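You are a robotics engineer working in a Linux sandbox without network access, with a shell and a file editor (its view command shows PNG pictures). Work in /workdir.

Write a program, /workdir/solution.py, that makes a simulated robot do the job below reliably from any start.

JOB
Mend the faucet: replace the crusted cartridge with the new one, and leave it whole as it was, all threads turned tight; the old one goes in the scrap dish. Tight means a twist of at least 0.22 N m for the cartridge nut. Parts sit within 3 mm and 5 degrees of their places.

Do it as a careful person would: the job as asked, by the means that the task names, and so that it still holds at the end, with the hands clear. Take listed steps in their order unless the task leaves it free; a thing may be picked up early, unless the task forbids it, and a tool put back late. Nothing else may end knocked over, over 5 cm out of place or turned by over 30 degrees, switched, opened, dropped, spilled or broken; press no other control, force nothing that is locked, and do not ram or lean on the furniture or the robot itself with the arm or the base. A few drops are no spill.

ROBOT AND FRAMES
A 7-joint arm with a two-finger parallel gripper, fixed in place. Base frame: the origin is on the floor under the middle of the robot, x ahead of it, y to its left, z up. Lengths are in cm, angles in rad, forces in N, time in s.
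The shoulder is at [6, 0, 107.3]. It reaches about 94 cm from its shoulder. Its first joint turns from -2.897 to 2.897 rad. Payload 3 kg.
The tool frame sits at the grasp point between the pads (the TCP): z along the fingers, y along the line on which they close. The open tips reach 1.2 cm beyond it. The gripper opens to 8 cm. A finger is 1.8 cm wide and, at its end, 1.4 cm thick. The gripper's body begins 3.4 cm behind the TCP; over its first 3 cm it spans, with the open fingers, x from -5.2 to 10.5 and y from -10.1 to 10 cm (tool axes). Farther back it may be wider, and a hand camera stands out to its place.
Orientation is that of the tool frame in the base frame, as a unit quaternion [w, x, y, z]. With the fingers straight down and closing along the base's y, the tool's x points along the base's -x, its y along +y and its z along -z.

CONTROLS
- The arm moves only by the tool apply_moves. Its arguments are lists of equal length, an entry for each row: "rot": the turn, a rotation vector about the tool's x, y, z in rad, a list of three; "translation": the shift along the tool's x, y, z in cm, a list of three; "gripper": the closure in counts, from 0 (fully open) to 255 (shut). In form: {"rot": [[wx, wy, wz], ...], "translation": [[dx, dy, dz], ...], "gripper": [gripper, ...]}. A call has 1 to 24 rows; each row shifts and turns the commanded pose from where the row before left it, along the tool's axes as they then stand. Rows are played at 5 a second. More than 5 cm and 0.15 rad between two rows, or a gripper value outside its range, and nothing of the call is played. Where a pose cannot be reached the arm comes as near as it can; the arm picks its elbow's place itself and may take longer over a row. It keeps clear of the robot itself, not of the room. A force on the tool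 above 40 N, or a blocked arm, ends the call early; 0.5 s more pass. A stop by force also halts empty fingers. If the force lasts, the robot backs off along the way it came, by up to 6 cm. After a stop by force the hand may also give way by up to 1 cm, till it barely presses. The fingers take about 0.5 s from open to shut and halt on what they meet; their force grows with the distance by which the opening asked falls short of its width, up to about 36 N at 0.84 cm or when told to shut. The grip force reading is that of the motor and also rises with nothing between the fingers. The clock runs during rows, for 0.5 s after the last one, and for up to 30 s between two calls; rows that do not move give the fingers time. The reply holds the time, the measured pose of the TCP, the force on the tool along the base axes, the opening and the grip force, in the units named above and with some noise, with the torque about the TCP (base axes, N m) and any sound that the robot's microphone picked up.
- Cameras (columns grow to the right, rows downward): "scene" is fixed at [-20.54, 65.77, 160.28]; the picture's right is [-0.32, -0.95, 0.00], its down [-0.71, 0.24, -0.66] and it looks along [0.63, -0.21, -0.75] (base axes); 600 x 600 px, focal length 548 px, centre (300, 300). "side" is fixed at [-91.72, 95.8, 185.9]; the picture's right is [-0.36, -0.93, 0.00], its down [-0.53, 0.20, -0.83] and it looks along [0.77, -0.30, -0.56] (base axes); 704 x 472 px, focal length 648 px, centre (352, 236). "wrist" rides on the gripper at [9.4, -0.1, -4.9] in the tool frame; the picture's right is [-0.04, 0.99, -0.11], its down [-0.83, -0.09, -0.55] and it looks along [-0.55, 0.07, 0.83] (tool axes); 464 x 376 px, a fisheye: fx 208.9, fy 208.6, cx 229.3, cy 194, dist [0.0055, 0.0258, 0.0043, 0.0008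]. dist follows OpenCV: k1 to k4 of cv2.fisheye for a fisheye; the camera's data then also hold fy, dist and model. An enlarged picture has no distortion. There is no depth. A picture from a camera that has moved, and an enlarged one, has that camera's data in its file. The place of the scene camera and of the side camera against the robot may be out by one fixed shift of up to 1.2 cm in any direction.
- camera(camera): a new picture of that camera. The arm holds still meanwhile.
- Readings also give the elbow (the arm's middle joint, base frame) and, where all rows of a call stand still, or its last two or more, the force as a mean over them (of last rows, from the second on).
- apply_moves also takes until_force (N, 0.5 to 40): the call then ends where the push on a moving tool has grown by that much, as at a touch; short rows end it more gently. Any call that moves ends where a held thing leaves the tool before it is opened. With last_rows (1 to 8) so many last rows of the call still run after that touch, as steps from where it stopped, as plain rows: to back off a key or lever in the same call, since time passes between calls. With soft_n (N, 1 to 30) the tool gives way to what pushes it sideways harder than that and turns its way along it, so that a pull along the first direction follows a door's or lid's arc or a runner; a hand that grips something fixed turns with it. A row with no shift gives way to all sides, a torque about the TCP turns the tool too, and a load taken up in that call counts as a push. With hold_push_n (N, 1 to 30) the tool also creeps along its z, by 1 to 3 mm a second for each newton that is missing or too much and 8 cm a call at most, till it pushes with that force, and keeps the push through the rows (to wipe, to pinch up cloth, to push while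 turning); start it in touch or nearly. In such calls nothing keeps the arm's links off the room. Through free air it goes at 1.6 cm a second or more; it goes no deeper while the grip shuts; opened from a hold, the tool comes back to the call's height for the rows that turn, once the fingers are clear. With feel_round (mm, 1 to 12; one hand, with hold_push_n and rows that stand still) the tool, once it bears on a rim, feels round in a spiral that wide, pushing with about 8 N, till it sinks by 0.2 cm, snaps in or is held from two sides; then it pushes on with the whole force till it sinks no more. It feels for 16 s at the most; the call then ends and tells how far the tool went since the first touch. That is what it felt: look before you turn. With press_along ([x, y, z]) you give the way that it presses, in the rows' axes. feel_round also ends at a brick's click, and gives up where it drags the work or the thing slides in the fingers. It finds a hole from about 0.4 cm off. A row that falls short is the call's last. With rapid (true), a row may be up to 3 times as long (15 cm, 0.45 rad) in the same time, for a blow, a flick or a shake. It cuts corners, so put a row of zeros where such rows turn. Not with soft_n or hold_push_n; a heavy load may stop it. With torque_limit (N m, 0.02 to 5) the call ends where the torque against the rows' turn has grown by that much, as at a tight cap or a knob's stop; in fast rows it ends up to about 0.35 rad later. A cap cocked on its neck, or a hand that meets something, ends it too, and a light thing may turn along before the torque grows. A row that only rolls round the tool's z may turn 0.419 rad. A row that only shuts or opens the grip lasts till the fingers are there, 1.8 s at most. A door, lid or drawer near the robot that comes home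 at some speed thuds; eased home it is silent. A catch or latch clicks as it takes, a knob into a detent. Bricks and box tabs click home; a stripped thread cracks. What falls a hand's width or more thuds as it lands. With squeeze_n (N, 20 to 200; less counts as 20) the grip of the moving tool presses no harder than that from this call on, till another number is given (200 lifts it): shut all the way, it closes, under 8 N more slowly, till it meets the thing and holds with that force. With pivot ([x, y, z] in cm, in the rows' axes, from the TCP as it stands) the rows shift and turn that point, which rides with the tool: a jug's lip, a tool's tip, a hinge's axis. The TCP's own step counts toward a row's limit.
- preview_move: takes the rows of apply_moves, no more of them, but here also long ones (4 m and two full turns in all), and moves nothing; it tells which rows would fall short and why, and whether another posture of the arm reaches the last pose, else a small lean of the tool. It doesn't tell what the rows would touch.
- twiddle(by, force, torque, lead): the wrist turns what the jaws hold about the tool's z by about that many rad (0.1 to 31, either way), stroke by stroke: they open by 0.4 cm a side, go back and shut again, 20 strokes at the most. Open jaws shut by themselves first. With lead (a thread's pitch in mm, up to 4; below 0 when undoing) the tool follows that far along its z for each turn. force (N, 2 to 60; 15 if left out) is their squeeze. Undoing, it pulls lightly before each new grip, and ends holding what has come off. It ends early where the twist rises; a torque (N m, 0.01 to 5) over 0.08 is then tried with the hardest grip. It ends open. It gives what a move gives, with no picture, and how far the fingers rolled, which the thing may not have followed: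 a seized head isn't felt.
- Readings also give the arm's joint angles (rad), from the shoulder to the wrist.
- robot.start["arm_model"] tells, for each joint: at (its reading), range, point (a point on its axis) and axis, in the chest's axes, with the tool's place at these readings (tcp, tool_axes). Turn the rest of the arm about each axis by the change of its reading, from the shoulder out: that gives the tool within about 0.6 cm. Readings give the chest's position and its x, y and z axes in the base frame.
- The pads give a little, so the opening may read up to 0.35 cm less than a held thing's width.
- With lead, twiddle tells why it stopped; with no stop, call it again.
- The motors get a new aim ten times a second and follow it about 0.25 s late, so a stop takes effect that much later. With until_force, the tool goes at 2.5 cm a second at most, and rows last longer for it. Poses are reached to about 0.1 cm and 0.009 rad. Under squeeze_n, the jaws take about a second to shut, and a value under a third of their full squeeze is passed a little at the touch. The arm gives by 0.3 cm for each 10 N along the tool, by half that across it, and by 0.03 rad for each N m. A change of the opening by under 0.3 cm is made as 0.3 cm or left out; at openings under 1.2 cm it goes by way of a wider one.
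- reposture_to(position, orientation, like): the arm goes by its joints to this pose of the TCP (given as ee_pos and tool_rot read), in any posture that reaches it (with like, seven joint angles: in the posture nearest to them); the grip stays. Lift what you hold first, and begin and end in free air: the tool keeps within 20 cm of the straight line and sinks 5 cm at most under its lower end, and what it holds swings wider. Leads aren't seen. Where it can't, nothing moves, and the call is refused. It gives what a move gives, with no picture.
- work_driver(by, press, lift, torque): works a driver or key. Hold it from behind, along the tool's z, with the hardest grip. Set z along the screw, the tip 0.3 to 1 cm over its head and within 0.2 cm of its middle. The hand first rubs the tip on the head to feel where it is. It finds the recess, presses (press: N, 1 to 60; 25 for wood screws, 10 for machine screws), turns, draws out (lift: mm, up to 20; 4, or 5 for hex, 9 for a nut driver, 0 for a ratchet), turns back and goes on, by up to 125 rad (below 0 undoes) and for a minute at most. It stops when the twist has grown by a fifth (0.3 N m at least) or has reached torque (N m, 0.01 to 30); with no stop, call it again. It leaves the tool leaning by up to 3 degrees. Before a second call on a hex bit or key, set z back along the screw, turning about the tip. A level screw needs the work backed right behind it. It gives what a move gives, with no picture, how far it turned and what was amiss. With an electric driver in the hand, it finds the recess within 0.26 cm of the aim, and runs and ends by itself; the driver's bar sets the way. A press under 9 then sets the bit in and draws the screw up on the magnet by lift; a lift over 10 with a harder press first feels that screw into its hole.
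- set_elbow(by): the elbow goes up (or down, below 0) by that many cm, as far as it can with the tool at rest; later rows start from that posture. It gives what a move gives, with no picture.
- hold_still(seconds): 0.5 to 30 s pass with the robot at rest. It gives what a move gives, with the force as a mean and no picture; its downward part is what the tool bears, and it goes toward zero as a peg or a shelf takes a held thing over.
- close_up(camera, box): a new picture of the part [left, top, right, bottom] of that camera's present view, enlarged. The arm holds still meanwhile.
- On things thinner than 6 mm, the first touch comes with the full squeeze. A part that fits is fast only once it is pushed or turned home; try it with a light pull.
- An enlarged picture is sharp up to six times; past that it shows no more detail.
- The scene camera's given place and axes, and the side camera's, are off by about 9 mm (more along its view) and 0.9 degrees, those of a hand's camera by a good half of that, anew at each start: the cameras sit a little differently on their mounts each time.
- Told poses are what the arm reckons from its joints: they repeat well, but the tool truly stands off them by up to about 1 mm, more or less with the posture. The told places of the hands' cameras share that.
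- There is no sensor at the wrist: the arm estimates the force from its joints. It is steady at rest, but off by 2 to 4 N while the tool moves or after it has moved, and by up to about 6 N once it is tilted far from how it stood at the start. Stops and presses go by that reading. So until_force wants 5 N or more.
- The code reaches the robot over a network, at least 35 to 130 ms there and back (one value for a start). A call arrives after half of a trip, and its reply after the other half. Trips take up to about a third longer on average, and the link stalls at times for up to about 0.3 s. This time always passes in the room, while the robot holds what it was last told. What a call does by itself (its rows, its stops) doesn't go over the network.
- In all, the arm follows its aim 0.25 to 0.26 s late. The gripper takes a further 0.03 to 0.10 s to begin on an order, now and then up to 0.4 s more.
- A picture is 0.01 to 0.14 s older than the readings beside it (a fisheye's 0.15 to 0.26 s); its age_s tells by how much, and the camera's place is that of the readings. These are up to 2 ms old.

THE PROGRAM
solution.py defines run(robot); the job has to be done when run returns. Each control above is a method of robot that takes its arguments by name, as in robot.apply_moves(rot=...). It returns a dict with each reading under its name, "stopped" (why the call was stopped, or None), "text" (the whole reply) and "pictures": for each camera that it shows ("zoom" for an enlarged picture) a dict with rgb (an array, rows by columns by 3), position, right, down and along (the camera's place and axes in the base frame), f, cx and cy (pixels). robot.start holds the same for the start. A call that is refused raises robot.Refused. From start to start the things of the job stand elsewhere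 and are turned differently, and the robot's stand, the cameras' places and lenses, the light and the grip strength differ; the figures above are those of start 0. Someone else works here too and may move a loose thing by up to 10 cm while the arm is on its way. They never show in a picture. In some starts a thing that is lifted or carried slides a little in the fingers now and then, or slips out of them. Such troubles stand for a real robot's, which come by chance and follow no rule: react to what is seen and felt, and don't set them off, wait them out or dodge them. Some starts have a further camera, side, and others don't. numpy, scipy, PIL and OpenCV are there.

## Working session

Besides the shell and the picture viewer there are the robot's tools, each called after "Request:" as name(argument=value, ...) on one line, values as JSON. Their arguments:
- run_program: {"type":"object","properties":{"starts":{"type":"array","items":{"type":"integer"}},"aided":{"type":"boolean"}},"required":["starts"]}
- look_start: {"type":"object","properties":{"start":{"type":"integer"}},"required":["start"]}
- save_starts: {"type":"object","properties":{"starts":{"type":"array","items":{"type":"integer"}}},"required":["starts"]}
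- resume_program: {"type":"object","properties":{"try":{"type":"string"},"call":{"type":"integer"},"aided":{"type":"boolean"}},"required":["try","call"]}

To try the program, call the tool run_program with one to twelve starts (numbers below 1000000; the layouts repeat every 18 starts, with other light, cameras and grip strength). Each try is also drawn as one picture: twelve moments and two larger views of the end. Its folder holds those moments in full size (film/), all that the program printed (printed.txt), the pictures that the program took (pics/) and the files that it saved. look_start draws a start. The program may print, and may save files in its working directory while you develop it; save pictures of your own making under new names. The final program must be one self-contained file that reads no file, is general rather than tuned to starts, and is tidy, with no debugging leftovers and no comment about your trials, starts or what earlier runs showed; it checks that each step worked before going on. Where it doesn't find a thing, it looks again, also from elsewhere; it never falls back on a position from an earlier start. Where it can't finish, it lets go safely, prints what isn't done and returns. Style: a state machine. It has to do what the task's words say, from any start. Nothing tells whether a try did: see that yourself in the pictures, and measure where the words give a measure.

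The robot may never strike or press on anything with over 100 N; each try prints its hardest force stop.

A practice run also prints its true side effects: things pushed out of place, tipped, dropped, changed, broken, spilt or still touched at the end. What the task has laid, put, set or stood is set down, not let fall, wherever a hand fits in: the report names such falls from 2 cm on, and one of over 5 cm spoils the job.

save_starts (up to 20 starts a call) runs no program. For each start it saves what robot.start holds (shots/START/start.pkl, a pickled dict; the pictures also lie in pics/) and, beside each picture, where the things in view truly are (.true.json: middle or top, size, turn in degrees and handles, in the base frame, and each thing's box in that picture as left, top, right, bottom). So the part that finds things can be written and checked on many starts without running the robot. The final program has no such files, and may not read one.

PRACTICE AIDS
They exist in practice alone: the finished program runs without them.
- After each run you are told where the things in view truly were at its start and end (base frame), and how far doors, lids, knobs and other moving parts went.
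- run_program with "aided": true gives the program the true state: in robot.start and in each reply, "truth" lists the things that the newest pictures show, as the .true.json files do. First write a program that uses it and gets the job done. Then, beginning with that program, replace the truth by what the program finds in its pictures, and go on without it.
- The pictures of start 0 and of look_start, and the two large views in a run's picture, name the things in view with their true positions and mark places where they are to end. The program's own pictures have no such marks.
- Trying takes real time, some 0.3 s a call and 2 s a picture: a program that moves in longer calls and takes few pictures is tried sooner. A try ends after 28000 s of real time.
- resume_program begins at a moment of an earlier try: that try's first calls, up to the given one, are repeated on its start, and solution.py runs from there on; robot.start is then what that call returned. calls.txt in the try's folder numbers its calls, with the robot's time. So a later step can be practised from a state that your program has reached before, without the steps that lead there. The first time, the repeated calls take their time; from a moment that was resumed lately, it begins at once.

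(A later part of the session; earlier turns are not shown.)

Request:
run_program(starts=[201,202,203,204,205,206,207,208,209,210,211,212])

```text
start 201: the program ran to its end; ended at 724 s after 377 calls; force stops 0; side effects: none; picture: runs/067_start201/film.png
truly, at the start (base frame, cm): new cartridge middle [18.2, 78.4, 77.6], turned -160.0 degrees; faucet shroud middle [30.4, 71.5, 82.4], turned -41.0 degrees; faucet lever middle [33.0, 69.2, 85.6], turned -41.0 degrees; faucet scrap top [46.6, 47.6, 74.8], turned -25.0 degrees; scrap dish middle [46.6, 47.6, 75.8], turned -25.0 degrees
truly, at the end (base frame, cm): new cartridge middle [30.3, 71.4, 82.9], turned -40.0 degrees; faucet shroud middle [30.4, 71.5, 82.4], turned -39.0 degrees; faucet lever middle [33.0, 69.2, 85.6], turned -41.0 degrees; crusted cartridge middle [46.7, 47.7, 78.0], turned 10.0 degrees; faucet scrap top [46.6, 47.6, 74.8], turned -25.0 degrees; leaflet middle [60.5, 86.7, 88.2], turned -56.0 degrees; scrap dish middle [46.6, 47.6, 75.8], turned -25.0 degrees
park (lever): it met something on the way down
The lever is set aside.
The shroud is set aside.
park (cartridge nut): it slipped out of the fingers
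seek (cartridge nut): the fingers didn't close on it
The cartridge nut is set aside.
The crusted cartridge is put in the scrap dish.
insert (new cartridge): it slipped out of the fingers
The new cartridge is fitted.
The cartridge nut is fitted.
The shroud is fitted.
The lever is fitted.
The faucet is mended.

start 202: the program ran to its end; ended at 637 s after 333 calls; force stops 0; side effects: none; picture: runs/067_start202/film.png
truly, at the start (base frame, cm): new cartridge middle [9.5, 64.8, 76.5], turned 90.0 degrees; faucet shroud middle [20.8, 52.5, 81.3], turned -36.0 degrees; faucet lever middle [23.6, 50.5, 84.5], turned -36.0 degrees; faucet scrap top [33.2, 29.5, 73.7], turned -47.0 degrees; scrap dish middle [33.2, 29.5, 74.7], turned -47.0 degrees; leaflet middle [41.5, 63.3, 86.6], turned -19.0 degrees
truly, at the end (base frame, cm): new cartridge middle [20.7, 52.5, 81.8], turned -35.0 degrees; faucet shroud middle [20.8, 52.5, 81.3], turned -36.0 degrees; faucet lever middle [23.6, 50.5, 84.5], turned -36.0 degrees; crusted cartridge middle [33.2, 29.5, 76.9], turned 10.0 degrees; faucet scrap top [33.2, 29.5, 73.7], turned -47.0 degrees; leaflet middle [41.5, 63.3, 86.6], turned -19.0 degrees; scrap dish middle [33.2, 29.5, 74.7], turned -47.0 degrees
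The lever is set aside.
The shroud is set aside.
The cartridge nut is set aside.
The crusted cartridge is put in the scrap dish.
The new cartridge is fitted.
The cartridge nut is fitted.
The shroud is fitted.
The lever is fitted.
The faucet is mended.

start 203: the program ran to its end; ended at 801 s after 397 calls; force stops 1, the hardest at 40 N; side effects: none; picture: runs/067_start203/film.png
truly, at the start (base frame, cm): new cartridge middle [14.8, 79.1, 77.9], turned -84.0 degrees; faucet shroud middle [37.1, 64.0, 82.8], turned -51.0 degrees; faucet lever middle [39.4, 61.2, 86.1], turned -51.0 degrees; faucet scrap top [50.2, 39.8, 74.9], turned 0.0 degrees
truly, at the end (base frame, cm): new cartridge middle [37.0, 63.9, 83.3], turned -51.0 degrees; faucet shroud middle [37.1, 64.0, 82.8], turned -51.0 degrees; faucet lever middle [39.4, 61.2, 86.1], turned -52.0 degrees; crusted cartridge middle [50.2, 39.8, 78.3], turned -10.0 degrees; faucet scrap top [50.2, 39.8, 74.9], turned 0.0 degrees; leaflet middle [61.6, 67.5, 88.6], turned -44.0 degrees; scrap dish middle [50.2, 39.8, 76.0], turned 0.0 degrees
The lever is set aside.
The shroud is set aside.
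park (cartridge nut): it slipped out of the fingers
The cartridge nut is set aside.
The crusted cartridge is put in the scrap dish.
The new cartridge is fitted.
approach (cartridge nut): it is not where it was
The cartridge nut is fitted.
The shroud is fitted.
insert (lever): it slipped out of the fingers
The lever is fitted.
The faucet is mended.

start 204: the program ran to its end; ended at 775 s after 394 calls; force stops 0; side effects: none; picture: runs/067_start204/film.png
truly, at the start (base frame, cm): new cartridge middle [14.5, 71.7, 77.5], turned 7.0 degrees; faucet shroud middle [26.6, 61.0, 82.4], turned -37.0 degrees; faucet lever middle [29.4, 58.9, 85.7], turned -37.0 degrees; faucet scrap top [39.8, 35.2, 74.6], turned -49.0 degrees; scrap dish middle [39.8, 35.2, 75.7], turned -49.0 degrees
truly, at the end (base frame, cm): new cartridge middle [26.5, 60.9, 82.9], turned -37.0 degrees; faucet shroud middle [26.6, 61.0, 82.4], turned -37.0 degrees; faucet lever middle [29.4, 58.9, 85.7], turned -37.0 degrees; crusted cartridge middle [39.8, 35.2, 77.9], turned 10.0 degrees; faucet scrap top [39.8, 35.2, 74.6], turned -49.0 degrees; leaflet middle [41.5, 77.3, 87.3], turned -39.0 degrees; scrap dish middle [39.8, 35.2, 75.7], turned -49.0 degrees
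The lever is set aside.
lift (shroud): it slipped out of the fingers
The shroud is set aside.
The cartridge nut is set aside.
The crusted cartridge is put in the scrap dish.
The new cartridge is fitted.
The cartridge nut is fitted.
The shroud is fitted.
The lever is fitted.
The faucet is mended.

start 205: the program ran to its end; ended at 781 s after 396 calls; force stops 0; side effects: none; picture: runs/067_start205/film.png
truly, at the start (base frame, cm): new cartridge middle [10.5, 51.1, 76.6], turned 115.0 degrees; faucet shroud middle [26.0, 54.0, 81.4], turned -49.0 degrees; faucet lever middle [28.3, 51.4, 84.6], turned -49.0 degrees; faucet scrap top [45.2, 33.5, 73.8], turned -93.0 degrees; scrap dish middle [45.2, 33.5, 74.9], turned -93.0 degrees; leaflet middle [38.1, 76.4, 86.4], turned -55.0 degrees
truly, at the end (base frame, cm): new cartridge middle [25.8, 53.9, 81.9], turned -48.0 degrees; faucet shroud middle [26.0, 54.0, 81.4], turned -60.0 degrees; faucet lever middle [28.3, 51.4, 84.6], turned -48.0 degrees; crusted cartridge middle [45.3, 33.5, 77.0], turned -10.0 degrees; faucet scrap top [45.2, 33.5, 73.8], turned -93.0 degrees; leaflet middle [38.1, 76.4, 86.4], turned -55.0 degrees; scrap dish middle [45.2, 33.5, 74.9], turned -93.0 degrees
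The lever is set aside.
The shroud is set aside.
The cartridge nut is set aside.
The crusted cartridge is put in the scrap dish.
lift (new cartridge): it slipped out of the fingers
The new cartridge is fitted.
The cartridge nut is fitted.
lift (shroud): it slipped out of the fingers
The shroud is fitted.
The lever is fitted.
The faucet is mended.

start 206: the program ran to its end; ended at 600 s after 318 calls; force stops 0; side effects: none; picture: runs/067_start206/film.png
truly, at the start (base frame, cm): new cartridge middle [5.2, 69.3, 76.4], turned 158.0 degrees; faucet shroud middle [37.3, 60.7, 81.1], turned -2.0 degrees; faucet lever middle [40.8, 60.6, 84.4], turned -2.0 degrees; faucet scrap top [63.6, 49.1, 73.6], turned 4.0 degrees
truly, at the end (base frame, cm): new cartridge middle [37.3, 60.6, 81.7], turned -2.0 degrees; faucet shroud middle [37.3, 60.7, 81.1], turned 0.0 degrees; faucet lever middle [40.8, 60.6, 84.4], turned -2.0 degrees; crusted cartridge middle [63.4, 49.1, 76.8], turned -10.0 degrees; faucet scrap top [63.6, 49.1, 73.6], turned 4.0 degrees; leaflet middle [40.5, 81.0, 86.7], turned -1.0 degrees; scrap dish middle [63.6, 49.1, 74.6], turned 4.0 degrees
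The lever is set aside.
The shroud is set aside.
The cartridge nut is set aside.
The crusted cartridge is put in the scrap dish.
The new cartridge is fitted.
The cartridge nut is fitted.
The shroud is fitted.
The lever is fitted.
The faucet is mended.

start 207: the program ran to its end; ended at 641 s after 352 calls; force stops 0; side effects: none; picture: runs/067_start207/film.png
truly, at the start (base frame, cm): new cartridge middle [24.9, 79.1, 77.5], turned -1.0 degrees; faucet shroud middle [34.7, 62.3, 82.5], turned -41.0 degrees; faucet lever middle [37.4, 59.9, 85.8], turned -41.0 degrees; faucet scrap top [63.8, 50.0, 74.5], turned -72.0 degrees
truly, at the end (base frame, cm): new cartridge middle [34.6, 62.2, 83.0], turned -41.0 degrees; faucet shroud middle [34.7, 62.3, 82.5], turned -42.0 degrees; faucet lever middle [37.4, 59.8, 85.8], turned -42.0 degrees; crusted cartridge middle [63.9, 50.3, 77.9], turned -10.0 degrees; faucet scrap top [63.8, 50.0, 74.5], turned -72.0 degrees; leaflet middle [48.9, 91.2, 88.1], turned -37.0 degrees; scrap dish middle [63.8, 50.0, 75.6], turned -72.0 degrees
The lever is set aside.
The shroud is set aside.
The cartridge nut is set aside.
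The crusted cartridge is put in the scrap dish.
The new cartridge is fitted.
The cartridge nut is fitted.
The shroud is fitted.
The lever is fitted.
The faucet is mended.

start 208: the program ran to its end; ended at 1046 s after 556 calls; force stops 0; side effects: none; picture: runs/067_start208/film.png
truly, at the start (base frame, cm): new cartridge middle [34.4, 43.1, 76.3], turned -30.0 degrees; faucet shroud middle [38.5, 50.8, 81.0], turned -49.0 degrees; faucet lever middle [40.7, 48.2, 84.2], turned -49.0 degrees; faucet scrap top [55.0, 17.7, 73.5], turned -30.0 degrees
truly, at the end (base frame, cm): new cartridge middle [38.4, 50.8, 81.6], turned -49.0 degrees; faucet shroud middle [38.5, 50.8, 81.0], turned -49.0 degrees; faucet lever middle [40.7, 48.2, 84.2], turned -50.0 degrees; crusted cartridge middle [54.8, 17.9, 76.7], turned -120.0 degrees; faucet scrap top [55.0, 17.7, 73.5], turned -30.0 degrees; leaflet middle [63.9, 73.8, 86.3], turned -54.0 degrees
The lever is set aside.
The shroud is set aside.
The cartridge nut is set aside.
scrap (crusted cartridge): it slipped out of the fingers
The crusted cartridge is put in the scrap dish.
insert (new cartridge): it slipped out of the fingers
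insert (new cartridge): it slipped out of the fingers
release (new cartridge): it is not where it was
insert (new cartridge): it slipped out of the fingers
The new cartridge is fitted.
The cartridge nut is fitted.
The shroud is fitted.
The lever is fitted.
The faucet is mended.

start 209: the program ran to its end; ended at 747 s after 390 calls; force stops 0; side effects: none; picture: runs/067_start209/film.png
truly, at the start (base frame, cm): new cartridge middle [44.5, 75.4, 78.0], turned 2.0 degrees; faucet shroud middle [61.6, 36.8, 82.7], turned -76.0 degrees; faucet lever middle [62.4, 33.4, 85.9], turned -76.0 degrees; faucet scrap top [57.8, 6.1, 75.3], turned -57.0 degrees; scrap dish middle [57.8, 6.1, 76.4], turned -57.0 degrees
truly, at the end (base frame, cm): new cartridge middle [61.5, 36.8, 83.2], turned -76.0 degrees; faucet shroud middle [61.6, 36.8, 82.7], turned -76.0 degrees; faucet lever middle [62.4, 33.4, 85.9], turned -76.0 degrees; crusted cartridge middle [58.0, 6.2, 78.4], turned -30.0 degrees; faucet scrap top [57.8, 6.1, 75.3], turned -57.0 degrees; leaflet middle [98.0, 39.6, 87.4], turned -72.0 degrees; scrap dish middle [57.8, 6.1, 76.4], turned -57.0 degrees
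The lever is set aside.
The shroud is set aside.
park (cartridge nut): it slipped out of the fingers
The cartridge nut is set aside.
scrap (crusted cartridge): it slipped out of the fingers
The crusted cartridge is put in the scrap dish.
The new cartridge is fitted.
The cartridge nut is fitted.
The shroud is fitted.
The lever is fitted.
The faucet is mended.

start 210: the program ran to its end; ended at 732 s after 381 calls; force stops 0; side effects: none; picture: runs/067_start210/film.png
truly, at the start (base frame, cm): new cartridge middle [9.1, 58.3, 78.1], turned 6.0 degrees; faucet shroud middle [34.1, 54.3, 82.9], turned -45.0 degrees; faucet lever middle [36.6, 51.8, 86.2], turned -45.0 degrees; faucet scrap top [57.3, 32.4, 75.2], turned -59.0 degrees; scrap dish middle [57.3, 32.4, 76.3], turned -59.0 degrees
truly, at the end (base frame, cm): new cartridge middle [34.1, 54.2, 83.4], turned -45.0 degrees; faucet shroud middle [34.1, 54.3, 82.9], turned -52.0 degrees; faucet lever middle [36.7, 51.8, 86.2], turned -45.0 degrees; crusted cartridge middle [57.3, 32.5, 78.5], turned -10.0 degrees; faucet scrap top [57.3, 32.4, 75.2], turned -59.0 degrees; leaflet middle [47.9, 73.8, 88.4], turned -58.0 degrees; scrap dish middle [57.3, 32.4, 76.3], turned -59.0 degrees
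The lever is set aside.
The shroud is set aside.
The cartridge nut is set aside.
The crusted cartridge is put in the scrap dish.
The new cartridge is fitted.
The cartridge nut is fitted.
approach (shroud): it is not where it was
The shroud is fitted.
The lever is fitted.
The faucet is mended.

start 211: the program ran to its end; ended at 658 s after 320 calls; force stops 0; side effects: none; picture: runs/067_start211/film.png
truly, at the start (base frame, cm): new cartridge middle [4.2, 51.7, 77.0], turned 100.0 degrees; faucet shroud middle [16.6, 59.7, 81.9], turned -32.0 degrees; faucet lever middle [19.6, 57.8, 85.2], turned -32.0 degrees; faucet scrap top [26.9, 39.5, 74.2], turned -46.0 degrees; scrap dish middle [26.9, 39.5, 75.2], turned -46.0 degrees; leaflet middle [34.8, 71.9, 87.4], turned -26.0 degrees
truly, at the end (base frame, cm): new cartridge middle [16.5, 59.6, 82.4], turned -32.0 degrees; faucet shroud middle [16.6, 59.7, 81.9], turned -33.0 degrees; faucet lever middle [19.6, 57.8, 85.2], turned -32.0 degrees; crusted cartridge middle [27.0, 39.7, 77.4], turned 10.0 degrees; faucet scrap top [26.9, 39.5, 74.2], turned -46.0 degrees; leaflet middle [34.8, 71.9, 87.4], turned -26.0 degrees; scrap dish middle [26.9, 39.5, 75.2], turned -46.0 degrees
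The lever is set aside.
The shroud is set aside.
The cartridge nut is set aside.
The crusted cartridge is put in the scrap dish.
The new cartridge is fitted.
The cartridge nut is fitted.
The shroud is fitted.
The lever is fitted.
The faucet is mended.

start 212: the program ran to its end; ended at 694 s after 357 calls; force stops 0; side effects: none; picture: runs/067_start212/film.png
truly, at the start (base frame, cm): new cartridge middle [59.1, 72.5, 77.4], turned -70.0 degrees; faucet shroud middle [58.1, 33.6, 82.2], turned -82.0 degrees; faucet lever middle [58.6, 30.0, 85.6], turned -82.0 degrees; faucet scrap top [57.1, 7.2, 74.4], turned -106.0 degrees; scrap dish middle [57.1, 7.2, 75.5], turned -106.0 degrees
truly, at the end (base frame, cm): new cartridge middle [58.0, 33.6, 82.8], turned -83.0 degrees; faucet shroud middle [58.1, 33.6, 82.2], turned -82.0 degrees; faucet lever middle [58.7, 30.0, 85.6], turned -81.0 degrees; crusted cartridge middle [57.1, 7.4, 77.7], turned -30.0 degrees; faucet scrap top [57.1, 7.2, 74.4], turned -106.0 degrees; leaflet middle [85.5, 45.3, 87.6], turned -69.0 degrees; scrap dish middle [57.1, 7.2, 75.5], turned -106.0 degrees
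The lever is set aside.
The shroud is set aside.
The cartridge nut is set aside.
The crusted cartridge is put in the scrap dish.
The new cartridge is fitted.
The cartridge nut is fitted.
The shroud is fitted.
The lever is fitted.
The faucet is mended.
```

View /workdir/runs/067_start203/film.png

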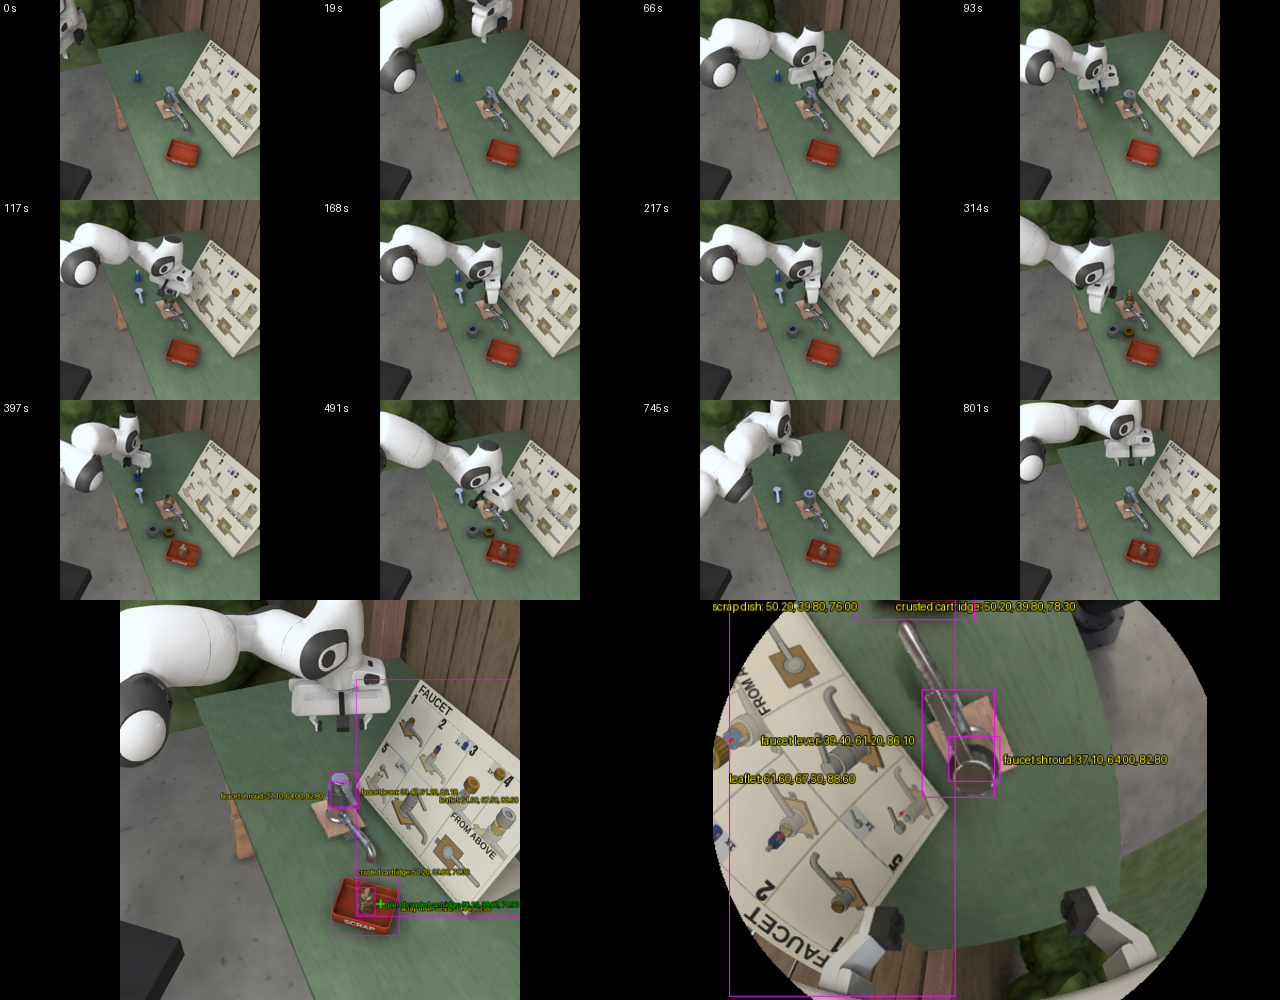

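View /workdir/runs/067_start208/film.png

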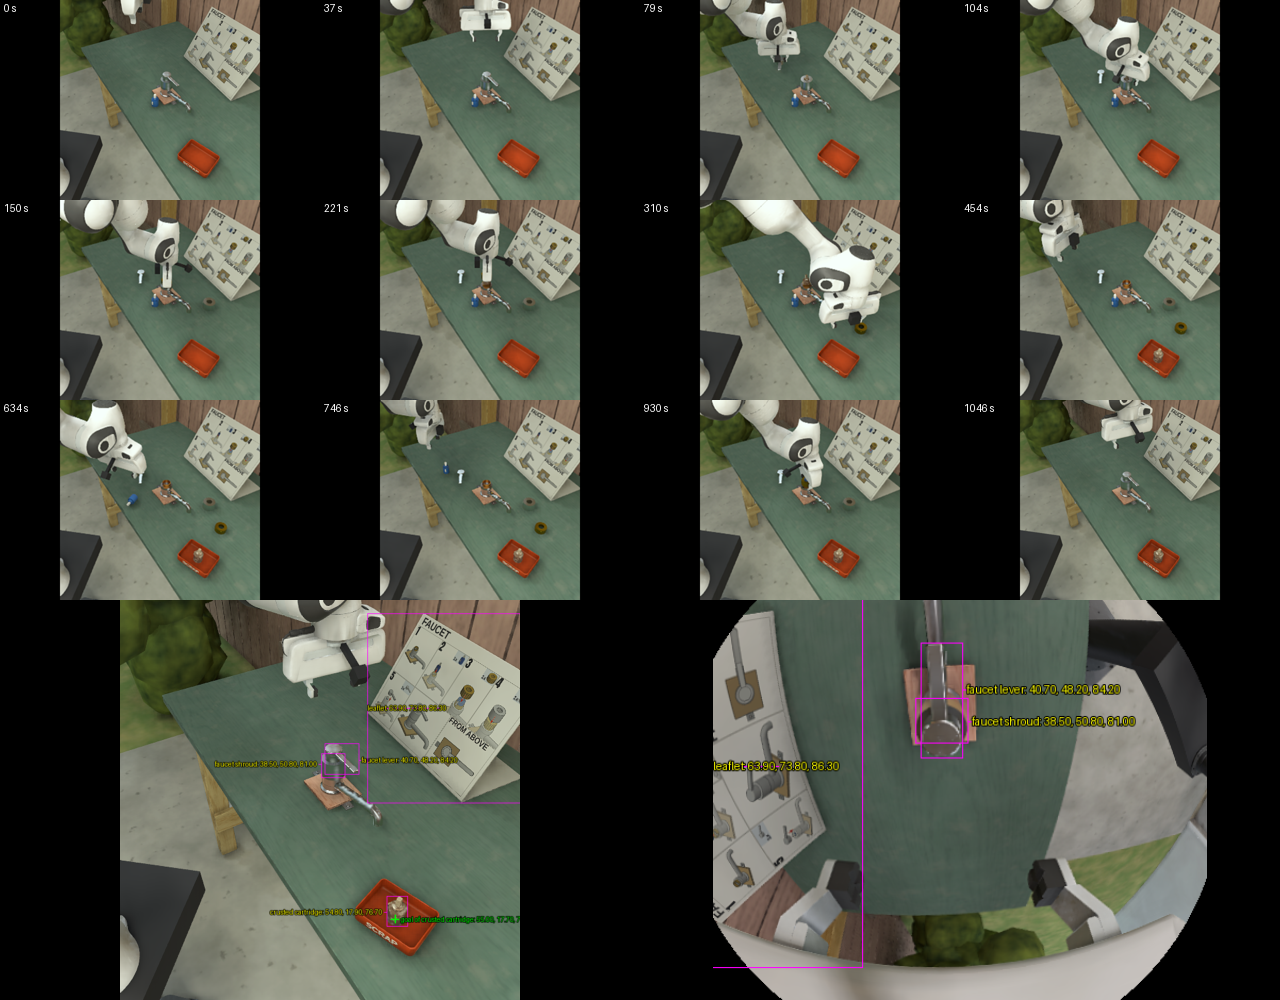

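```bash
cd /workdir && cp solution.py dev/clean_v4.py && mkdir -p dev/src_v4 && cp src/*.py dev/src_v4/ && ls runs/067_start203 && grep -n -i -E "stop|force" runs/067_start203/calls.txt | cut -c1-220 | head -60
```

```text
calls.txt
film
film.png
pics
printed.txt
solution.py
```

```bash
cd /workdir && head -5 runs/067_start208/calls.txt | cut -c1-250; wc -l runs/067_start208/calls.txt; ls runs/067_start208/pics | head -400 | grep png | tr '\n' ' '
```

```text
1 0.0 s camera
2 3.2 s apply_moves
3 4.2 s hold_still
4 4.3 s camera
5 6.4 s apply_moves
556 runs/067_start208/calls.txt
000_scene.png 000_side.png 000_wrist.png 001_scene.png 004_wrist.png 008_wrist.png 011_wrist.png 016_zoom.png 023_zoom.png 029_zoom.png 034_zoom.png 039_zoom.png 044_zoom.png 054_zoom.png 060_wrist.png 070_zoom.png 076_zoom.png 085_zoom.png 092_wrist.png 100_zoom.png 106_zoom.png 152_zoom.png 157_wrist.png 166_zoom.png 172_zoom.png 181_zoom.png 191_wrist.png 195_wrist.png 199_wrist.png 205_zoom.png 209_zoom.png 215_zoom.png 222_zoom.png 226_zoom.png 230_zoom.png 235_zoom.png 239_zoom.png 244_zoom.png 251_zoom.png 255_zoom.png 259_zoom.png 265_zoom.png 273_zoom.png 279_wrist.png 287_zoom.png 295_zoom.png 299_zoom.png 303_zoom.png 310_zoom.png 314_zoom.png 326_zoom.png 330_zoom.png 334_zoom.png 340_zoom.png 344_zoom.png 356_zoom.png 361_zoom.png 365_zoom.png 370_wrist.png 374_wrist.png 379_wrist.png 383_zoom.png 387_zoom.png 391_zoom.png 397_zoom.png 401_zoom.png 406_zoom.png 412_wrist.png 421_zoom.png 424_zoom.png 433_zoom.png 437_zoom.png 442_zoom.png 447_zoom.png 451_zoom.png 465_zoom.png 469_zoom.png 473_zoom.png 478_zoom.png 482_zoom.png 491_zoom.png 505_zoom.png 510_zoom.png 515_zoom.png 524_zoom.png 539_zoom.png 541_zoom.png 546_zoom.png 550_zoom.png 555_zoom.png 558_zoom.png 566_zoom.png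 576_zoom.png 582_zoom.png 586_zoom.png 595_zoom.png 607_zoom.png 
```

```bash
cd /workdir && sed -n 520,1250p solution.py | head -c 29000
```

```text
        """By how many cm the outline would lie beside its edges with the shape in these frames."""
        pixels = view.project(placed(frames, self.edge * scale))
        return ((pixels - self.found) * self.normal).sum(-1) * self.pixel_size


def rough_scores(shape, frames, views, tolerance, marks=130):
    """For many frames at once, the share of the outline that the pictures bear out."""
    every = max(1, round(len(shape.marks) / marks))
    scores = np.zeros(len(frames))
    for start in range(0, len(frames), 1000):
        for view in views:
            m = view.match(shape, frames[start:start + 1000], every)
            hits = (m.weight * m.inside * m.closeness(tolerance)).sum(-1)
            scores[start:start + 1000] += hits / (m.weight.sum(-1) + 1e-6)
    return scores / len(views)


def visible_match(shape, frame, view, others):
    """A match in which hidden parts of the outline carry no weight."""
    m = view.match(shape, frame)
    eye = placed(inverse(frame), view.eye[None])[0]
    m.weight = (m.weight * m.inside * ~shape.hides(m.edge, eye)
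                * view.open_to(placed(frame, m.edge), others, margin=-0.04))
    return m


def score(shape, frame, views, others=(), tolerance=0.05):
    """The share of the visible outline that lies on edges in the pictures."""
    matches = [visible_match(shape, frame, view, others) for view in views]
    hits = sum((m.weight * m.closeness(tolerance)).sum() for m in matches)
    return hits / max(sum(m.weight.sum() for m in matches), 10)


def nudged(frame, step):
    """The frame shifted and turned about its own origin, along the outer axes."""
    origin = pose(frame[..., :3, 3])
    return origin @ pose(step[..., :3], step[..., 3:]) @ inverse(origin) @ frame


def refine(shape, frame, views, freedom, others, tolerances):
    """Least-squares fit of the outline to the edges.

    freedom is how far each of the frame's six coordinates may be off.
    """
    free = np.flatnonzero(freedom)
    prior, total = np.asarray(freedom)[free] ** -2.0, np.zeros(6)
    for tolerance in tolerances:
        matches = [visible_match(shape, frame, view, others) for view in views]
        weight = np.concatenate([m.weight * m.closeness(tolerance) for m in matches]) / 0.1 ** 2
        probes = nudged(frame, np.vstack([np.zeros(6), 1e-4 * np.eye(6)[free]]))
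        misses = np.hstack([m.misses(view, probes) for view, m in zip(views, matches)])
        slope = (misses[1:] - misses[0]) / 1e-4
        step = np.zeros(6)
        step[free] = -np.linalg.solve(slope * weight @ slope.T + np.diag(prior),
                                      slope @ (weight * misses[0]) + prior * total[free])
        total += step
        frame = nudged(frame, step)
    return frame


def colour_share(points, frames, views, colour):
    """For each frame, the share of its points in view that show this colour."""
    hits, seen = np.zeros(len(frames)), np.zeros(len(frames))
    for start in range(0, len(frames), 5000):
        batch = slice(start, start + 5000)
        for view in views:
            shows, inside = view.sample(view.colours[colour], placed(frames[batch], points))
            hits[batch] += (shows & inside).sum(-1)
            seen[batch] += inside.sum(-1)
    return hits / np.maximum(seen, 0.5 * len(points))


def belief(shape, frame, views, others=(), tolerance=0.05):
    """Like score, but the edges that the thing would cover must be missing as well.

    Chrome that mirrors the bench can't be told from it, so edges missing there count less.
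    """
    thing, hits, total = Thing("", shape, frame), 0.0, 0.0
    for view in views:
        m = visible_match(shape, frame, view, others)
        hit = m.weight * m.closeness(tolerance)
        faint = (shape.chrome & (m.outward @ frame[2, :3] < 0.25)
                 & view.sample(view.colours["bench"], placed(frame, m.edge))[0])
        hits += hit.sum()
        total += (m.weight - 0.6 * faint * (m.weight - hit)).sum()
        for other in others:
            if thing.hides(other.skin, view.eye, 0.0).any():
                rest = [o for o in others if o is not other]
                m = visible_match(other.shape, other.frame, view, rest)
                covered = m.weight * thing.hides(placed(other.frame, m.edge), view.eye, -0.2)
                hits += (covered * (1 - m.closeness(tolerance / 2))).sum() / 2
                total += covered.sum() / 2
    return hits / max(total, 0.15 * len(shape.marks))


def spread_over(places, frames):
    """Every one of these frames, shifted to every one of these places."""
    return (pose(places)[:, None] @ frames).reshape(-1, 4, 4)


def headings(count, span=2 * math.pi):
    return pose(turn=np.outer(np.arange(count) * span / count, UP))


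def search(shape, guesses, views, spread, tolerance, others=(), final=0.05):
    """Let the likeliest guesses climb toward the edges; returns the best belief and frame.

    spread is about how far, in each of the six coordinates, the nearest guess may be off.
    """
    dice = np.random.default_rng(0)
    frames = guesses[np.argsort(-rough_scores(shape, guesses, views, tolerance, marks=70))[:64]]
    for keep, shrink in ((48, 1.0), (32, 0.8), (16, 0.6), (8, 0.4), (5, 0.3)):
        steps = dice.normal(size=(len(frames), 24, 6)) * spread * shrink * 0.7
        steps[:, 0] = 0
        brood = nudged(frames[:, None], steps)
        scores = rough_scores(shape, brood.reshape(-1, 4, 4), views, tolerance * shrink)
        scores = scores.reshape(len(frames), -1)
        frames = brood[np.arange(len(frames)), scores.argmax(1)][np.argsort(-scores.max(1))[:keep]]
    ladder = np.geomspace(max(0.6 * tolerance, final), final, 6)
    frames = [refine(shape, f, views, spread, others, ladder) for f in frames]
    return max(((belief(shape, f, views, others, final), f) for f in frames), key=first)


# ----------------------------------------------------------------- finding

SURE = 0.55     # the share of an outline that has to show for a part to count as seen
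LIKELY = 0.4    # the same where nothing could be mistaken for it
BENCH_HEIGHTS = np.arange(66.0, 83.0, 4.0)
# How far a part may be off along x, y and z, and about x and y.
PLAY_IN_SEAT = (0.05, 0.05, 0.2, 0.01, 0.01)
PLAY_ON_TOP = (0.3, 0.3, 0, 0, 0)


def likeliest(frames, shares, count):
    return frames[np.argsort(-shares)[:count]]


def find_faucet(views, places, spread):
    """The whole faucet: a wooden board with bare bench round it, and the right outline."""
    ring = np.array([level(a) for a in np.arange(16) * math.pi / 8])
    frames = pose(places)
    shares = (colour_share(4.3 * ring + BOARD_TOP * UP, frames, views, "other")
              * colour_share(10 * ring, frames, views, "bench")
              - colour_share(3 * ring, frames, views, "red"))
    guesses = spread_over(likeliest(places, shares, 250), headings(36))
    return search(FAUCET.scaled(USUAL_SIZE), guesses, views, (0.8, 0.8, spread, 0, 0, 0.1), 0.6,
                  final=0.15)


def measure_faucet(views, rough, mount):
    """Fit the faucet's frame, its size factor and the camera's seat to all these pictures.

    Until the seat is known the pictures disagree, so each one is first matched by itself.
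    """
    spread = np.array([2, 2, 2, 0.05, 0.03] + [0.35, 0.35, 0.7] + [0.008] * 3)
    alone = np.array([0.8, 0.8, 1.0, 0.01, 0.01, 0.03])
    guesses = nudged(rough, np.random.default_rng(0).normal(size=(1500, 6)) * alone)
    frames = [search(FAUCET.scaled(USUAL_SIZE), guesses, [view], alone / 2, 0.5)[1]
              for view in views]

    def apply(values):
        mount.error = pose(values[5:8], values[8:])
        return nudged(rough, np.r_[values[:3], values[3] * UP]), USUAL_SIZE + values[4]

    def misses(values):
        frame, scale = apply(values)
        return np.concatenate([values / spread] + [w * m.misses(view, frame, scale / size) / 0.1
                                                   for view, m, w in zip(views, matches, weights)])

    fitted, size = np.zeros(len(spread)), USUAL_SIZE
    for tolerance in (0.06, 0.2, 0.15, 0.1, 0.08, 0.06, 0.05, 0.04, 0.04):
        matches = [visible_match(FAUCET.scaled(size), f, v, ()) for f, v in zip(frames, views)]
        weights = [np.sqrt(m.weight * m.closeness(tolerance)) for m in matches]
        fitted = least_squares(misses, fitted, x_scale=spread, loss="soft_l1", f_scale=2).x
        faucet, size = apply(fitted)
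        frames = [faucet] * len(views)
    return faucet, size


def find_leaflet(views, middle, others):
    """The leaflet: a leaning sheet whose foot stands on bare bench."""
    across = np.linspace(-18, 18, 7)
    sheet = placed(LEAFLET_FACE, np.array([(x, y, 0) for x in across for y in (-12.5, 0)]))
    bare = np.array([(x, -2.5, 0) for x in (-24, *across, 24)] + [(-24, 1, 0), (24, 1, 0)])
    places = disc(middle, 50, 2.0)
    ring = np.array([4 * level(a) for a in np.arange(8) * math.pi / 4])
    on_border = np.abs(colour_share(ring, pose(places), views, "bench") - 0.5) < 0.3
    frames = spread_over(places[on_border], headings(60))
    frames = frames[((frames[:, :3, 3] - middle) * frames[:, :3, 1]).sum(1) > 0]
    shares = (colour_share(sheet, frames, views, "other")
              * colour_share(bare, frames, views, "bench"))
    return search(LEAFLET, likeliest(frames, shares, 1500), views, (1.5, 1.5, 0, 0, 0, 0.06), 1.2,
                  others, final=0.3)


def find_dish(views, middle, others):
    """The scrap dish, which is the one large red thing on the bench."""
    places = disc(middle, 65, 1.0)
    shares = colour_share(disc(1.5 * UP, 4.5, 1.5), pose(places), views, "red")
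    if shares.max() < 0.3:
        return 0.0, None
    guesses = spread_over(likeliest(places, shares, 40), headings(18, math.pi))
    return search(DISH, guesses, views, (0.6, 0.6, 0, 0, 0, 0.1), 0.6, others, final=0.2)


def resting_frames(part, place, height):
    """For each face of the part, the frames in which it may lie on it near this place."""
    counts = (1, 24, 1) if part.kind.is_round else (24,) * 4
    for quarter, count in enumerate(counts):
        droop = LEVER_DROOP if part.kind is LEVER_KIND and quarter % 2 else 0
        face = (pose(turn=(0, droop, 0)) @ pose(turn=(quarter * math.pi / 2, 0, 0))
                @ pose(-part.centre))
        sides = part.shape.solids[0].half[0]
        face[2, 3] += sides if quarter % 2 else -placed(face, part.shape.skin)[:, 2].min()
        yield spread_over(disc((*place[:2], height), 4.2, 0.7), headings(count) @ face)


def tumbled_frames(part, place, scatter, count=15000):
    """Frames for a part that has come to rest near a place, turned any way."""
    dice = np.random.default_rng(0)
    turns = Rotation.from_quat(dice.normal(size=(count, 4))).as_rotvec()
    return pose(place + dice.normal(size=(count, 3)) * scatter, turns) @ pose(-part.centre)


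def key_shows(part, frame, views, others):
    """From -1 to 1, how well the colours bear out a cartridge's pale key in this frame."""
    key, votes = placed(frame, KEY_FACE * part.size), []
    for view in views:
        missing, inside = view.sample(view.colours["blue"] | view.colours["bench"],
                                      key + 0.15 * frame[:3, 1])
        shown = inside & view.open_to(key, [Thing("", part.shape, frame), *others], 0.0)
        votes.extend(np.where(missing[shown], -1, 1))
    return sum(votes) / max(len(votes), len(key))


def find_part(part, views, place, height, others):
    """A part near a place: upright, in its seat, or however it may have fallen."""
    shape, turn = part.shape, 0 if part.kind.is_round else 0.1
    on_faucet = place[2] > height + 6

    def best(guesses, spread, tolerance, handicap):
        seen, frame = search(shape, guesses, views, spread, tolerance, others)
        if part.kind is CARTRIDGE_KIND:
            frame = max(frame @ headings(36), key=lambda f: (
                score(shape, f, views, others) + 0.05 * key_shows(part, f, views, others)))
            frame = refine(shape, frame, views, spread, others, (0.08, 0.05, 0.04))
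            seen = belief(shape, frame, views, others)
        points = placed(frame, np.vstack([shape.skin, part.centre]))
        gaps = [points[:, 2].min() - height]
        if not on_faucet:
            gaps += [other.distance(points).min() / 2 for other in others]
        return seen - handicap + min(0.0, min(gaps) + 0.2), frame

    if on_faucet:
        seated = spread_over(np.outer(np.arange(0, part.kind.entry, 0.15), UP),
                             part.seat @ headings(36 if turn else 1))
        found = [best(seated, (*PLAY_IN_SEAT, turn), 0.2, 0.0)]
        tumbled = tumbled_frames(part, place, (0.8, 0.8, 1.2))
    else:
        found = [best(frames, (0.3, 0.3, 0.06, 0.005, 0.005, 0.1), 0.3, 0.0)
                 for frames in resting_frames(part, place, height)]
        tumbled = tumbled_frames(part, place + 0.5 * UP, (1.5, 1.5, 0.5))
    if max(found, key=first)[0] < 0.78:
        leaning = np.repeat([frame for _, frame in found], 16, axis=0)
        found += [best(guesses, (0.5,) * 3 + (0.15,) * 3, 0.5, 0.06)
                  for guesses in (leaning, tumbled)]
    return max(found, key=first)


# --------------------------------------------------------------------- arm

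UPPER_ARM, FOREARM, WRIST_LINK, HAND_LENGTH = 32.66, 39.28, 8.8, 20.7
FOREARM_KINK = 0.21     # by which the fifth joint's axis dips below the forearm
WIDEST_GAP = 8.0
DOWN = np.diag([-1.0, 1.0, -1.0, 1.0])


def closure_for(gap):
    return max(0, round(255 * (1 - gap / WIDEST_GAP)))


def gap_for(width):
    """The gap with which the fingers go round something of this width."""
    return round(min(width + 2.4, WIDEST_GAP), 1)


class Trouble(Exception):
    """A step didn't work."""


class Dropped(Trouble):
    """The part is no longer in the fingers."""


class Arm:
    """Moves, grips and pictures, with a simple model of what the arm can reach."""

    def __init__(self, robot):
        self.robot, self.reading = robot, robot.start
        self.aim = self.home = self.frame
        self.closure = 0
        self.holding = False
        self.sounds = ""
        model = robot.start["arm_model"]
        self.shoulder = np.add(robot.start["chest position"], model["point"][0])
        self.mid_roll, self.roll_span = np.mean(model["range"][6]), np.ptp(model["range"][6]) / 2
        self.mount = Mount()
        self.first_view = View(robot.start["pictures"]["wrist"], self.mount)
        self.camera = inverse(self.frame) @ self.first_view.told

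    @property
    def frame(self):
        turn = Rotation.from_quat(np.roll(self.reading["tool_rot"], -1))
        return pose(self.reading["ee_pos"], turn.as_rotvec())

    @property
    def gap(self):
        return round(self.reading["finger_gap"], 1)

    @property
    def twisted(self):
        """Whether the wrist has turned over, out of the posture that the model assumes."""
        return abs(self.reading["joint angles"][4]) > 1.7

    # Reach

    def outward(self, places):
        return unit((places - self.shoulder) * [1, 1, 0])

    def forearm_line(self, wrist, kink=0.0):
        """The way from the elbow to this wrist, with the elbow standing as high as it can."""
        reach = wrist - self.shoulder
        span = np.linalg.norm(reach, axis=-1, keepdims=True)
        bend = np.arccos(np.minimum((FOREARM ** 2 + span ** 2 - UPPER_ARM ** 2)
                                    / (2 * FOREARM * span), 1))
        slope = np.minimum(bend + kink - np.arcsin(reach[..., 2:] / span), 1.25)
        return self.outward(wrist) * np.cos(slope) - UP * np.sin(slope)

    def flexion(self, place, axis):
        """How far the hand is bent down from the fifth joint's axis, and that axis."""
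        flange = place - HAND_LENGTH * axis
        wrist = flange - WRIST_LINK * square_to(self.outward(flange), axis)
        forearm = self.forearm_line(wrist, FOREARM_KINK)
        return (square_to(-UP, forearm) * axis).sum(-1), forearm

    def link(self, place, axis):
        """The direction of the short link between the wrist and the hand."""
        flexion, forearm = self.flexion(place, axis)
        lacking = np.maximum(0, 0.25 - flexion)[..., None]
        return square_to(forearm + lacking * square_to(UP, forearm), axis)

    def wrist(self, frames):
        place, axis = frames[..., :3, 3], frames[..., :3, 2]
        return place - HAND_LENGTH * axis - WRIST_LINK * self.link(place, axis)

    def roll(self, frames):
        """The last joint's angle, counted from the middle of its range."""
        link = self.link(frames[..., :3, 3], frames[..., :3, 2])
        x, y = ((link * frames[..., :3, i]).sum(-1) for i in (0, 1))
        return wrap(np.arctan2(y, -x) - self.mid_roll)

    def tool(self, place, roll, axis=-UP):
        x = -self.link(place, axis)
        frame = pose(place)
        frame[:3, :3] = np.column_stack([x, np.cross(axis, x), axis])
        return frame @ pose(turn=(roll + self.mid_roll) * UP)

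    def slack(self, frames):
        """How much farther the arm could stretch."""
        return UPPER_ARM + FOREARM - np.linalg.norm(self.wrist(frames) - self.shoulder, axis=-1)

    def reaches(self, frames, spare=0.3, flexion=0.1):
        """Whether the arm can take these poses. With less flexion its wrist may turn over."""
        return ((self.slack(frames) > spare)
                & (self.flexion(frames[..., :3, 3], frames[..., :3, 2])[0] > flexion)
                & (flat_distance(self.wrist(frames), self.shoulder) > 24)
                & (np.abs(self.roll(frames)) < self.roll_span - 0.22))

    def within_reach(self, frames):
        """These poses, drawn in toward the shoulder where the arm can't stretch to them."""
        lacking = np.maximum(0, 0.3 - self.slack(frames))[:, None]
        return pose(lacking * unit(self.shoulder - self.wrist(frames))) @ frames

    def forearm(self, frame):
        """The room that the wrist and the forearm take up."""
        wrist = self.wrist(frame)
        way = -self.forearm_line(wrist)
        return Shape(1.0).rod(6.0, wrist - 3 * way, wrist + 25 * way, marked=False)

    def path(self, start, goal, step=3.0, turn=0.13):
        """Poses along a straight line, rolling the way that keeps the last joint in range."""
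        shift, swing = goal[:3, 3] - start[:3, 3], turn_between(start[:3, 2], goal[:3, 2])
        joint = self.reading["joint angles"][6] - self.mid_roll
        roll = joint + wrap(self.roll(start) - joint)
        rolled = self.roll(goal) - roll

        def poses(count):
            return np.array([self.tool(start[:3, 3] + t * shift, roll + t * rolled,
                                       pose(turn=t * swing)[:3, :3] @ start[:3, 2])
                             for t in np.linspace(0, 1, count + 1)])

        coarse = poses(16)
        steps = inverse(coarse[:-1]) @ coarse[1:]
        turning = len(steps) * Rotation.from_matrix(steps[:, :3, :3]).magnitude().max()
        return poses(math.ceil(max(1, np.linalg.norm(shift) / step, turning / turn)))[1:]

    # Motion

    def call(self, control, **arguments):
        self.reading = getattr(self.robot, control)(**arguments)
        self.sounds += str(self.reading.get("heard") or "")
        return self.reading["stopped"] or ""

    def play(self, frames, **options):
        """Run through these poses; returns why the arm stopped early, if it did."""
        for start in range(0, len(frames), 24):
            poses = np.array([self.aim, *frames[start:start + 24]])
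            steps = inverse(poses[:-1]) @ poses[1:]
            stop = self.call("apply_moves", translation=steps[:, :3, 3].tolist(),
                             rot=Rotation.from_matrix(steps[:, :3, :3]).as_rotvec().tolist(),
                             gripper=[self.closure] * len(steps), **options)
            self.aim = self.frame
            if self.holding and (self.gap < 0.3 or "left the tool" in stop):
                self.holding = False
                raise Dropped("it slipped out of the fingers")
            if stop or "hold_push_n" in options:
                return stop
            error = np.abs(self.aim - poses[-1])
            give = 0.05 * np.linalg.norm(self.reading["force"])
            if error[:3, 3].max() > 2 + give or error[:3, :3].max() > 0.12:
                raise Trouble("the arm fell short")
            self.aim = poses[-1]
        return ""

    def feel(self, goal, step, force):
        """Move until the tool meets this much resistance; returns whether it did."""
        return bool(self.play(self.path(self.aim, goal, step), until_force=force))

    def follow(self, frames, **options):
        """Move through what should be free air."""
        if self.play(self.within_reach(np.array(frames)), **options):
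            raise Trouble("the arm met something on its way")

    def move(self, goal, step=3.0, **options):
        if not np.allclose(self.aim, goal, atol=0.002):
            self.follow(self.path(self.aim, goal, step), **options)

    def rise_to(self, height, step=3.0):
        self.move(at_height(self.aim, max(height, self.aim[2, 3])), step)

    def back_off(self, distance):
        """Draw back along the fingers by this distance, or as far as the arm can."""
        self.play(self.within_reach(self.path(self.aim, self.aim @ pose(-distance * UP), 0.8)))

    def settle(self, goal, tolerance=0.04):
        """Take out what is left of the error between the measured pose and the goal."""
        for _ in range(3):
            self.aim = self.frame
            error = np.abs(self.aim - goal)
            if error[:3, 3].max() <= tolerance and error[:3, :3].max() <= tolerance / 8:
                break
            self.move(goal, 0.5, until_force=12)

    def raise_elbow(self):
        """Bring the elbow back up if it has sagged to one side."""
        across = unit(np.cross(UP, self.wrist(self.frame) - self.shoulder))
        if abs((self.reading["elbow"] - self.shoulder) @ across) > 6:
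            self.call("set_elbow", by=20)

    def untwist(self, height):
        """Swing the whole arm up to this height, and go by its joints to its usual posture."""
        bearing = self.reading["joint angles"][0]
        swings = np.outer(0.03 * np.arange(30), np.cross(level(bearing), UP))
        way = pose(self.shoulder, swings) @ pose(-self.shoulder) @ self.aim
        self.play(way[way[:, 2, 3] < height], until_force=10)
        if self.frame[2, 3] < height - 5:
            raise Trouble("the arm has no room to turn its wrist back")
        goal = at_height(self.tool(self.shoulder + 50 * level(bearing), 0.0), height)
        usual = [bearing, *self.robot.start["joint angles"][1:6], float(self.mid_roll)]
        self.call("reposture_to", position=goal[:3, 3].tolist(), like=usual,
                  orientation=np.roll(Rotation.from_matrix(goal[:3, :3]).as_quat(), 1).tolist())
        self.aim = self.frame
        if self.twisted:
            raise Trouble("the wrist didn't turn back")

    def shut(self, force):
        self.closure = 255
        self.play([self.aim] * 3, squeeze_n=force)

    def open(self, gap=WIDEST_GAP, gently=False):
        """Set the fingers' gap; gently, they neither fling a part nor let it tumble."""
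        self.holding = False
        gap = min(gap, WIDEST_GAP)
        self.closure, change = closure_for(gap), abs(gap - self.gap)
        if change > 0.3:
            gaps = np.linspace(self.gap, gap, 1 + int(gently * change / 0.35))[1:]
            closures = [closure_for(g) for g in gaps] or [self.closure] * 2
            still = [[0, 0, 0]] * len(closures)
            if self.call("apply_moves", translation=still, rot=still, gripper=closures):
                self.aim = self.frame

    def twiddle(self, **arguments):
        """Turn what is between the fingers and let it go; returns why that ended early."""
        if not self.holding:
            self.raise_elbow()
        axis = self.frame[:3, 3]
        stop = self.call("twiddle", **arguments)
        self.aim, self.holding, self.closure = self.frame, False, closure_for(self.gap)
        if flat_distance(self.frame[:3, 3], axis) > 0.6:
            raise Trouble("the hand has wandered off the thread's axis")
        return stop

    # Pictures

    def hand(self, frame):
        return [Thing("palm", PALM, frame), Thing("fingers", fingers(self.gap), frame)]

    def foreseen(self, frame):
        """The hand camera as it would stand with the tool in this pose."""
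        view = copy.copy(self.first_view)
        view.told, view.blockers = frame @ self.camera, self.hand(frame)
        return view

    def wide_view(self):
        self.call("hold_still", seconds=0.5)
        picture = self.robot.camera(camera="wrist")["pictures"]["wrist"]
        return View(picture, self.mount, self.hand(self.frame))

    def close_view(self, points, margin=15):
        """A picture enlarged round these points."""
        self.call("hold_still", seconds=0.5)
        view = self.foreseen(self.frame)
        pixels = view.project(points)
        half = min(np.ptp(pixels, axis=0).max() / 2 + margin, 0.36 * view.size.min())
        middle = np.clip((pixels.min(0) + pixels.max(0)) / 2, half, view.size - half)
        box = [int(v) for v in (*(middle - half), *(middle + half))]
        picture = self.robot.close_up(camera="wrist", box=box)["pictures"]["zoom"]
        return View(picture, self.mount, self.hand(self.frame))


# ------------------------------------------------- the bench, and planning

MAX_LEAN = 0.98        # of the tool, from straight down
RIGHTS_ITSELF = 0.55   # the tilt from which a part that is let go still settles upright
HANDY_REACH = 58       # level distance from the shoulder at which the arm works best
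MOVED_BY = 10          # how far someone may have moved a loose thing since it was seen
TALLEST = 7            # of the loose things
RUN_UP = 6             # length of the straight way by which the fingers come round a part


class Part(Thing):
    """A part of the faucet, wherever it is at present."""

    def __init__(self, name, kind, faucet, size):
        super().__init__(name, kind.shape.scaled(size), raised(faucet, kind.seat * size))
        self.kind, self.size, self.seat = kind, size, self.frame

    @property
    def centre(self):
        """The middle of its main body, in its own frame."""
        return self.shape.solids[0].frame[:3, 3]

    @property
    def middle(self):
        return placed(self.frame, self.centre[None])[0]

    @property
    def over_seat(self):
        return self.place[2] - self.seat[2, 3]

    @property
    def on_axis(self):
        """Whether it stands upright in its seat or in the way down to it."""
        return bool(self.frame is not None and flat_distance(self.place, self.seat[:3, 3]) < 0.2
                    and tilt(self.frame) < 0.07 and -0.5 < self.over_seat < self.kind.entry + 0.5)

    @property
    def askew(self):
        """How far it is turned from the way that it should point in its seat."""
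        return 0.0 if self.kind.is_round else abs(heading(inverse(self.seat) @ self.frame))

    def width_in(self, tool):
        """How wide it is along the line on which the fingers close."""
        return round(np.ptp(self.skin @ tool[:3, 1]), 1)


class Bench:
    """Where everything is, and where the hand has room."""

    def __init__(self, arm, faucet, size):
        self.arm = arm
        self.dish, self.leaflet = Thing("scrap dish", DISH), Thing("leaflet", LEAFLET)
        self.set_faucet(faucet, size)
        line = np.arange(-60.0, 61.0)
        self.cells = np.dstack(np.meshgrid(line, line, [0.0], indexing="ij")) + faucet[:3, 3]
        self.inland = np.zeros(self.cells.shape[:2])
        self.shunned = []       # spots where a part couldn't be set down

    def set_faucet(self, faucet, size):
        self.height, self.size = faucet[2, 3], size
        self.body = Thing("faucet body", BODY.scaled(size), faucet)
        self.lever = Part("lever", LEVER_KIND, faucet, size)
        self.shroud = Part("shroud", SHROUD_KIND, faucet, size)
        self.nut = Part("cartridge nut", NUT_KIND, faucet, size)
        self.old = Part("crusted cartridge", CARTRIDGE_KIND, faucet, size)
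        self.new = Part("new cartridge", CARTRIDGE_KIND, faucet, size)
        self.new.frame = None

    def things(self, but=None):
        every = (self.body, self.lever, self.shroud, self.nut, self.old, self.new,
                 self.dish, self.leaflet)
        return [t for t in every if t is not but and t.frame is not None]

    def loose_parts(self, but):
        return [t for t in self.things(but) if isinstance(t, Part) and not t.on_axis]

    def below(self, place):
        return np.array([place[0], place[1], self.height])

    def in_dish(self, part):
        offset = placed(inverse(self.dish.frame), part.middle[None])[0]
        return (np.abs(offset) < DISH_ROOM).all()

    def map_top(self, views):
        """Note, for each cell of the bench top, how far it is from the 
```

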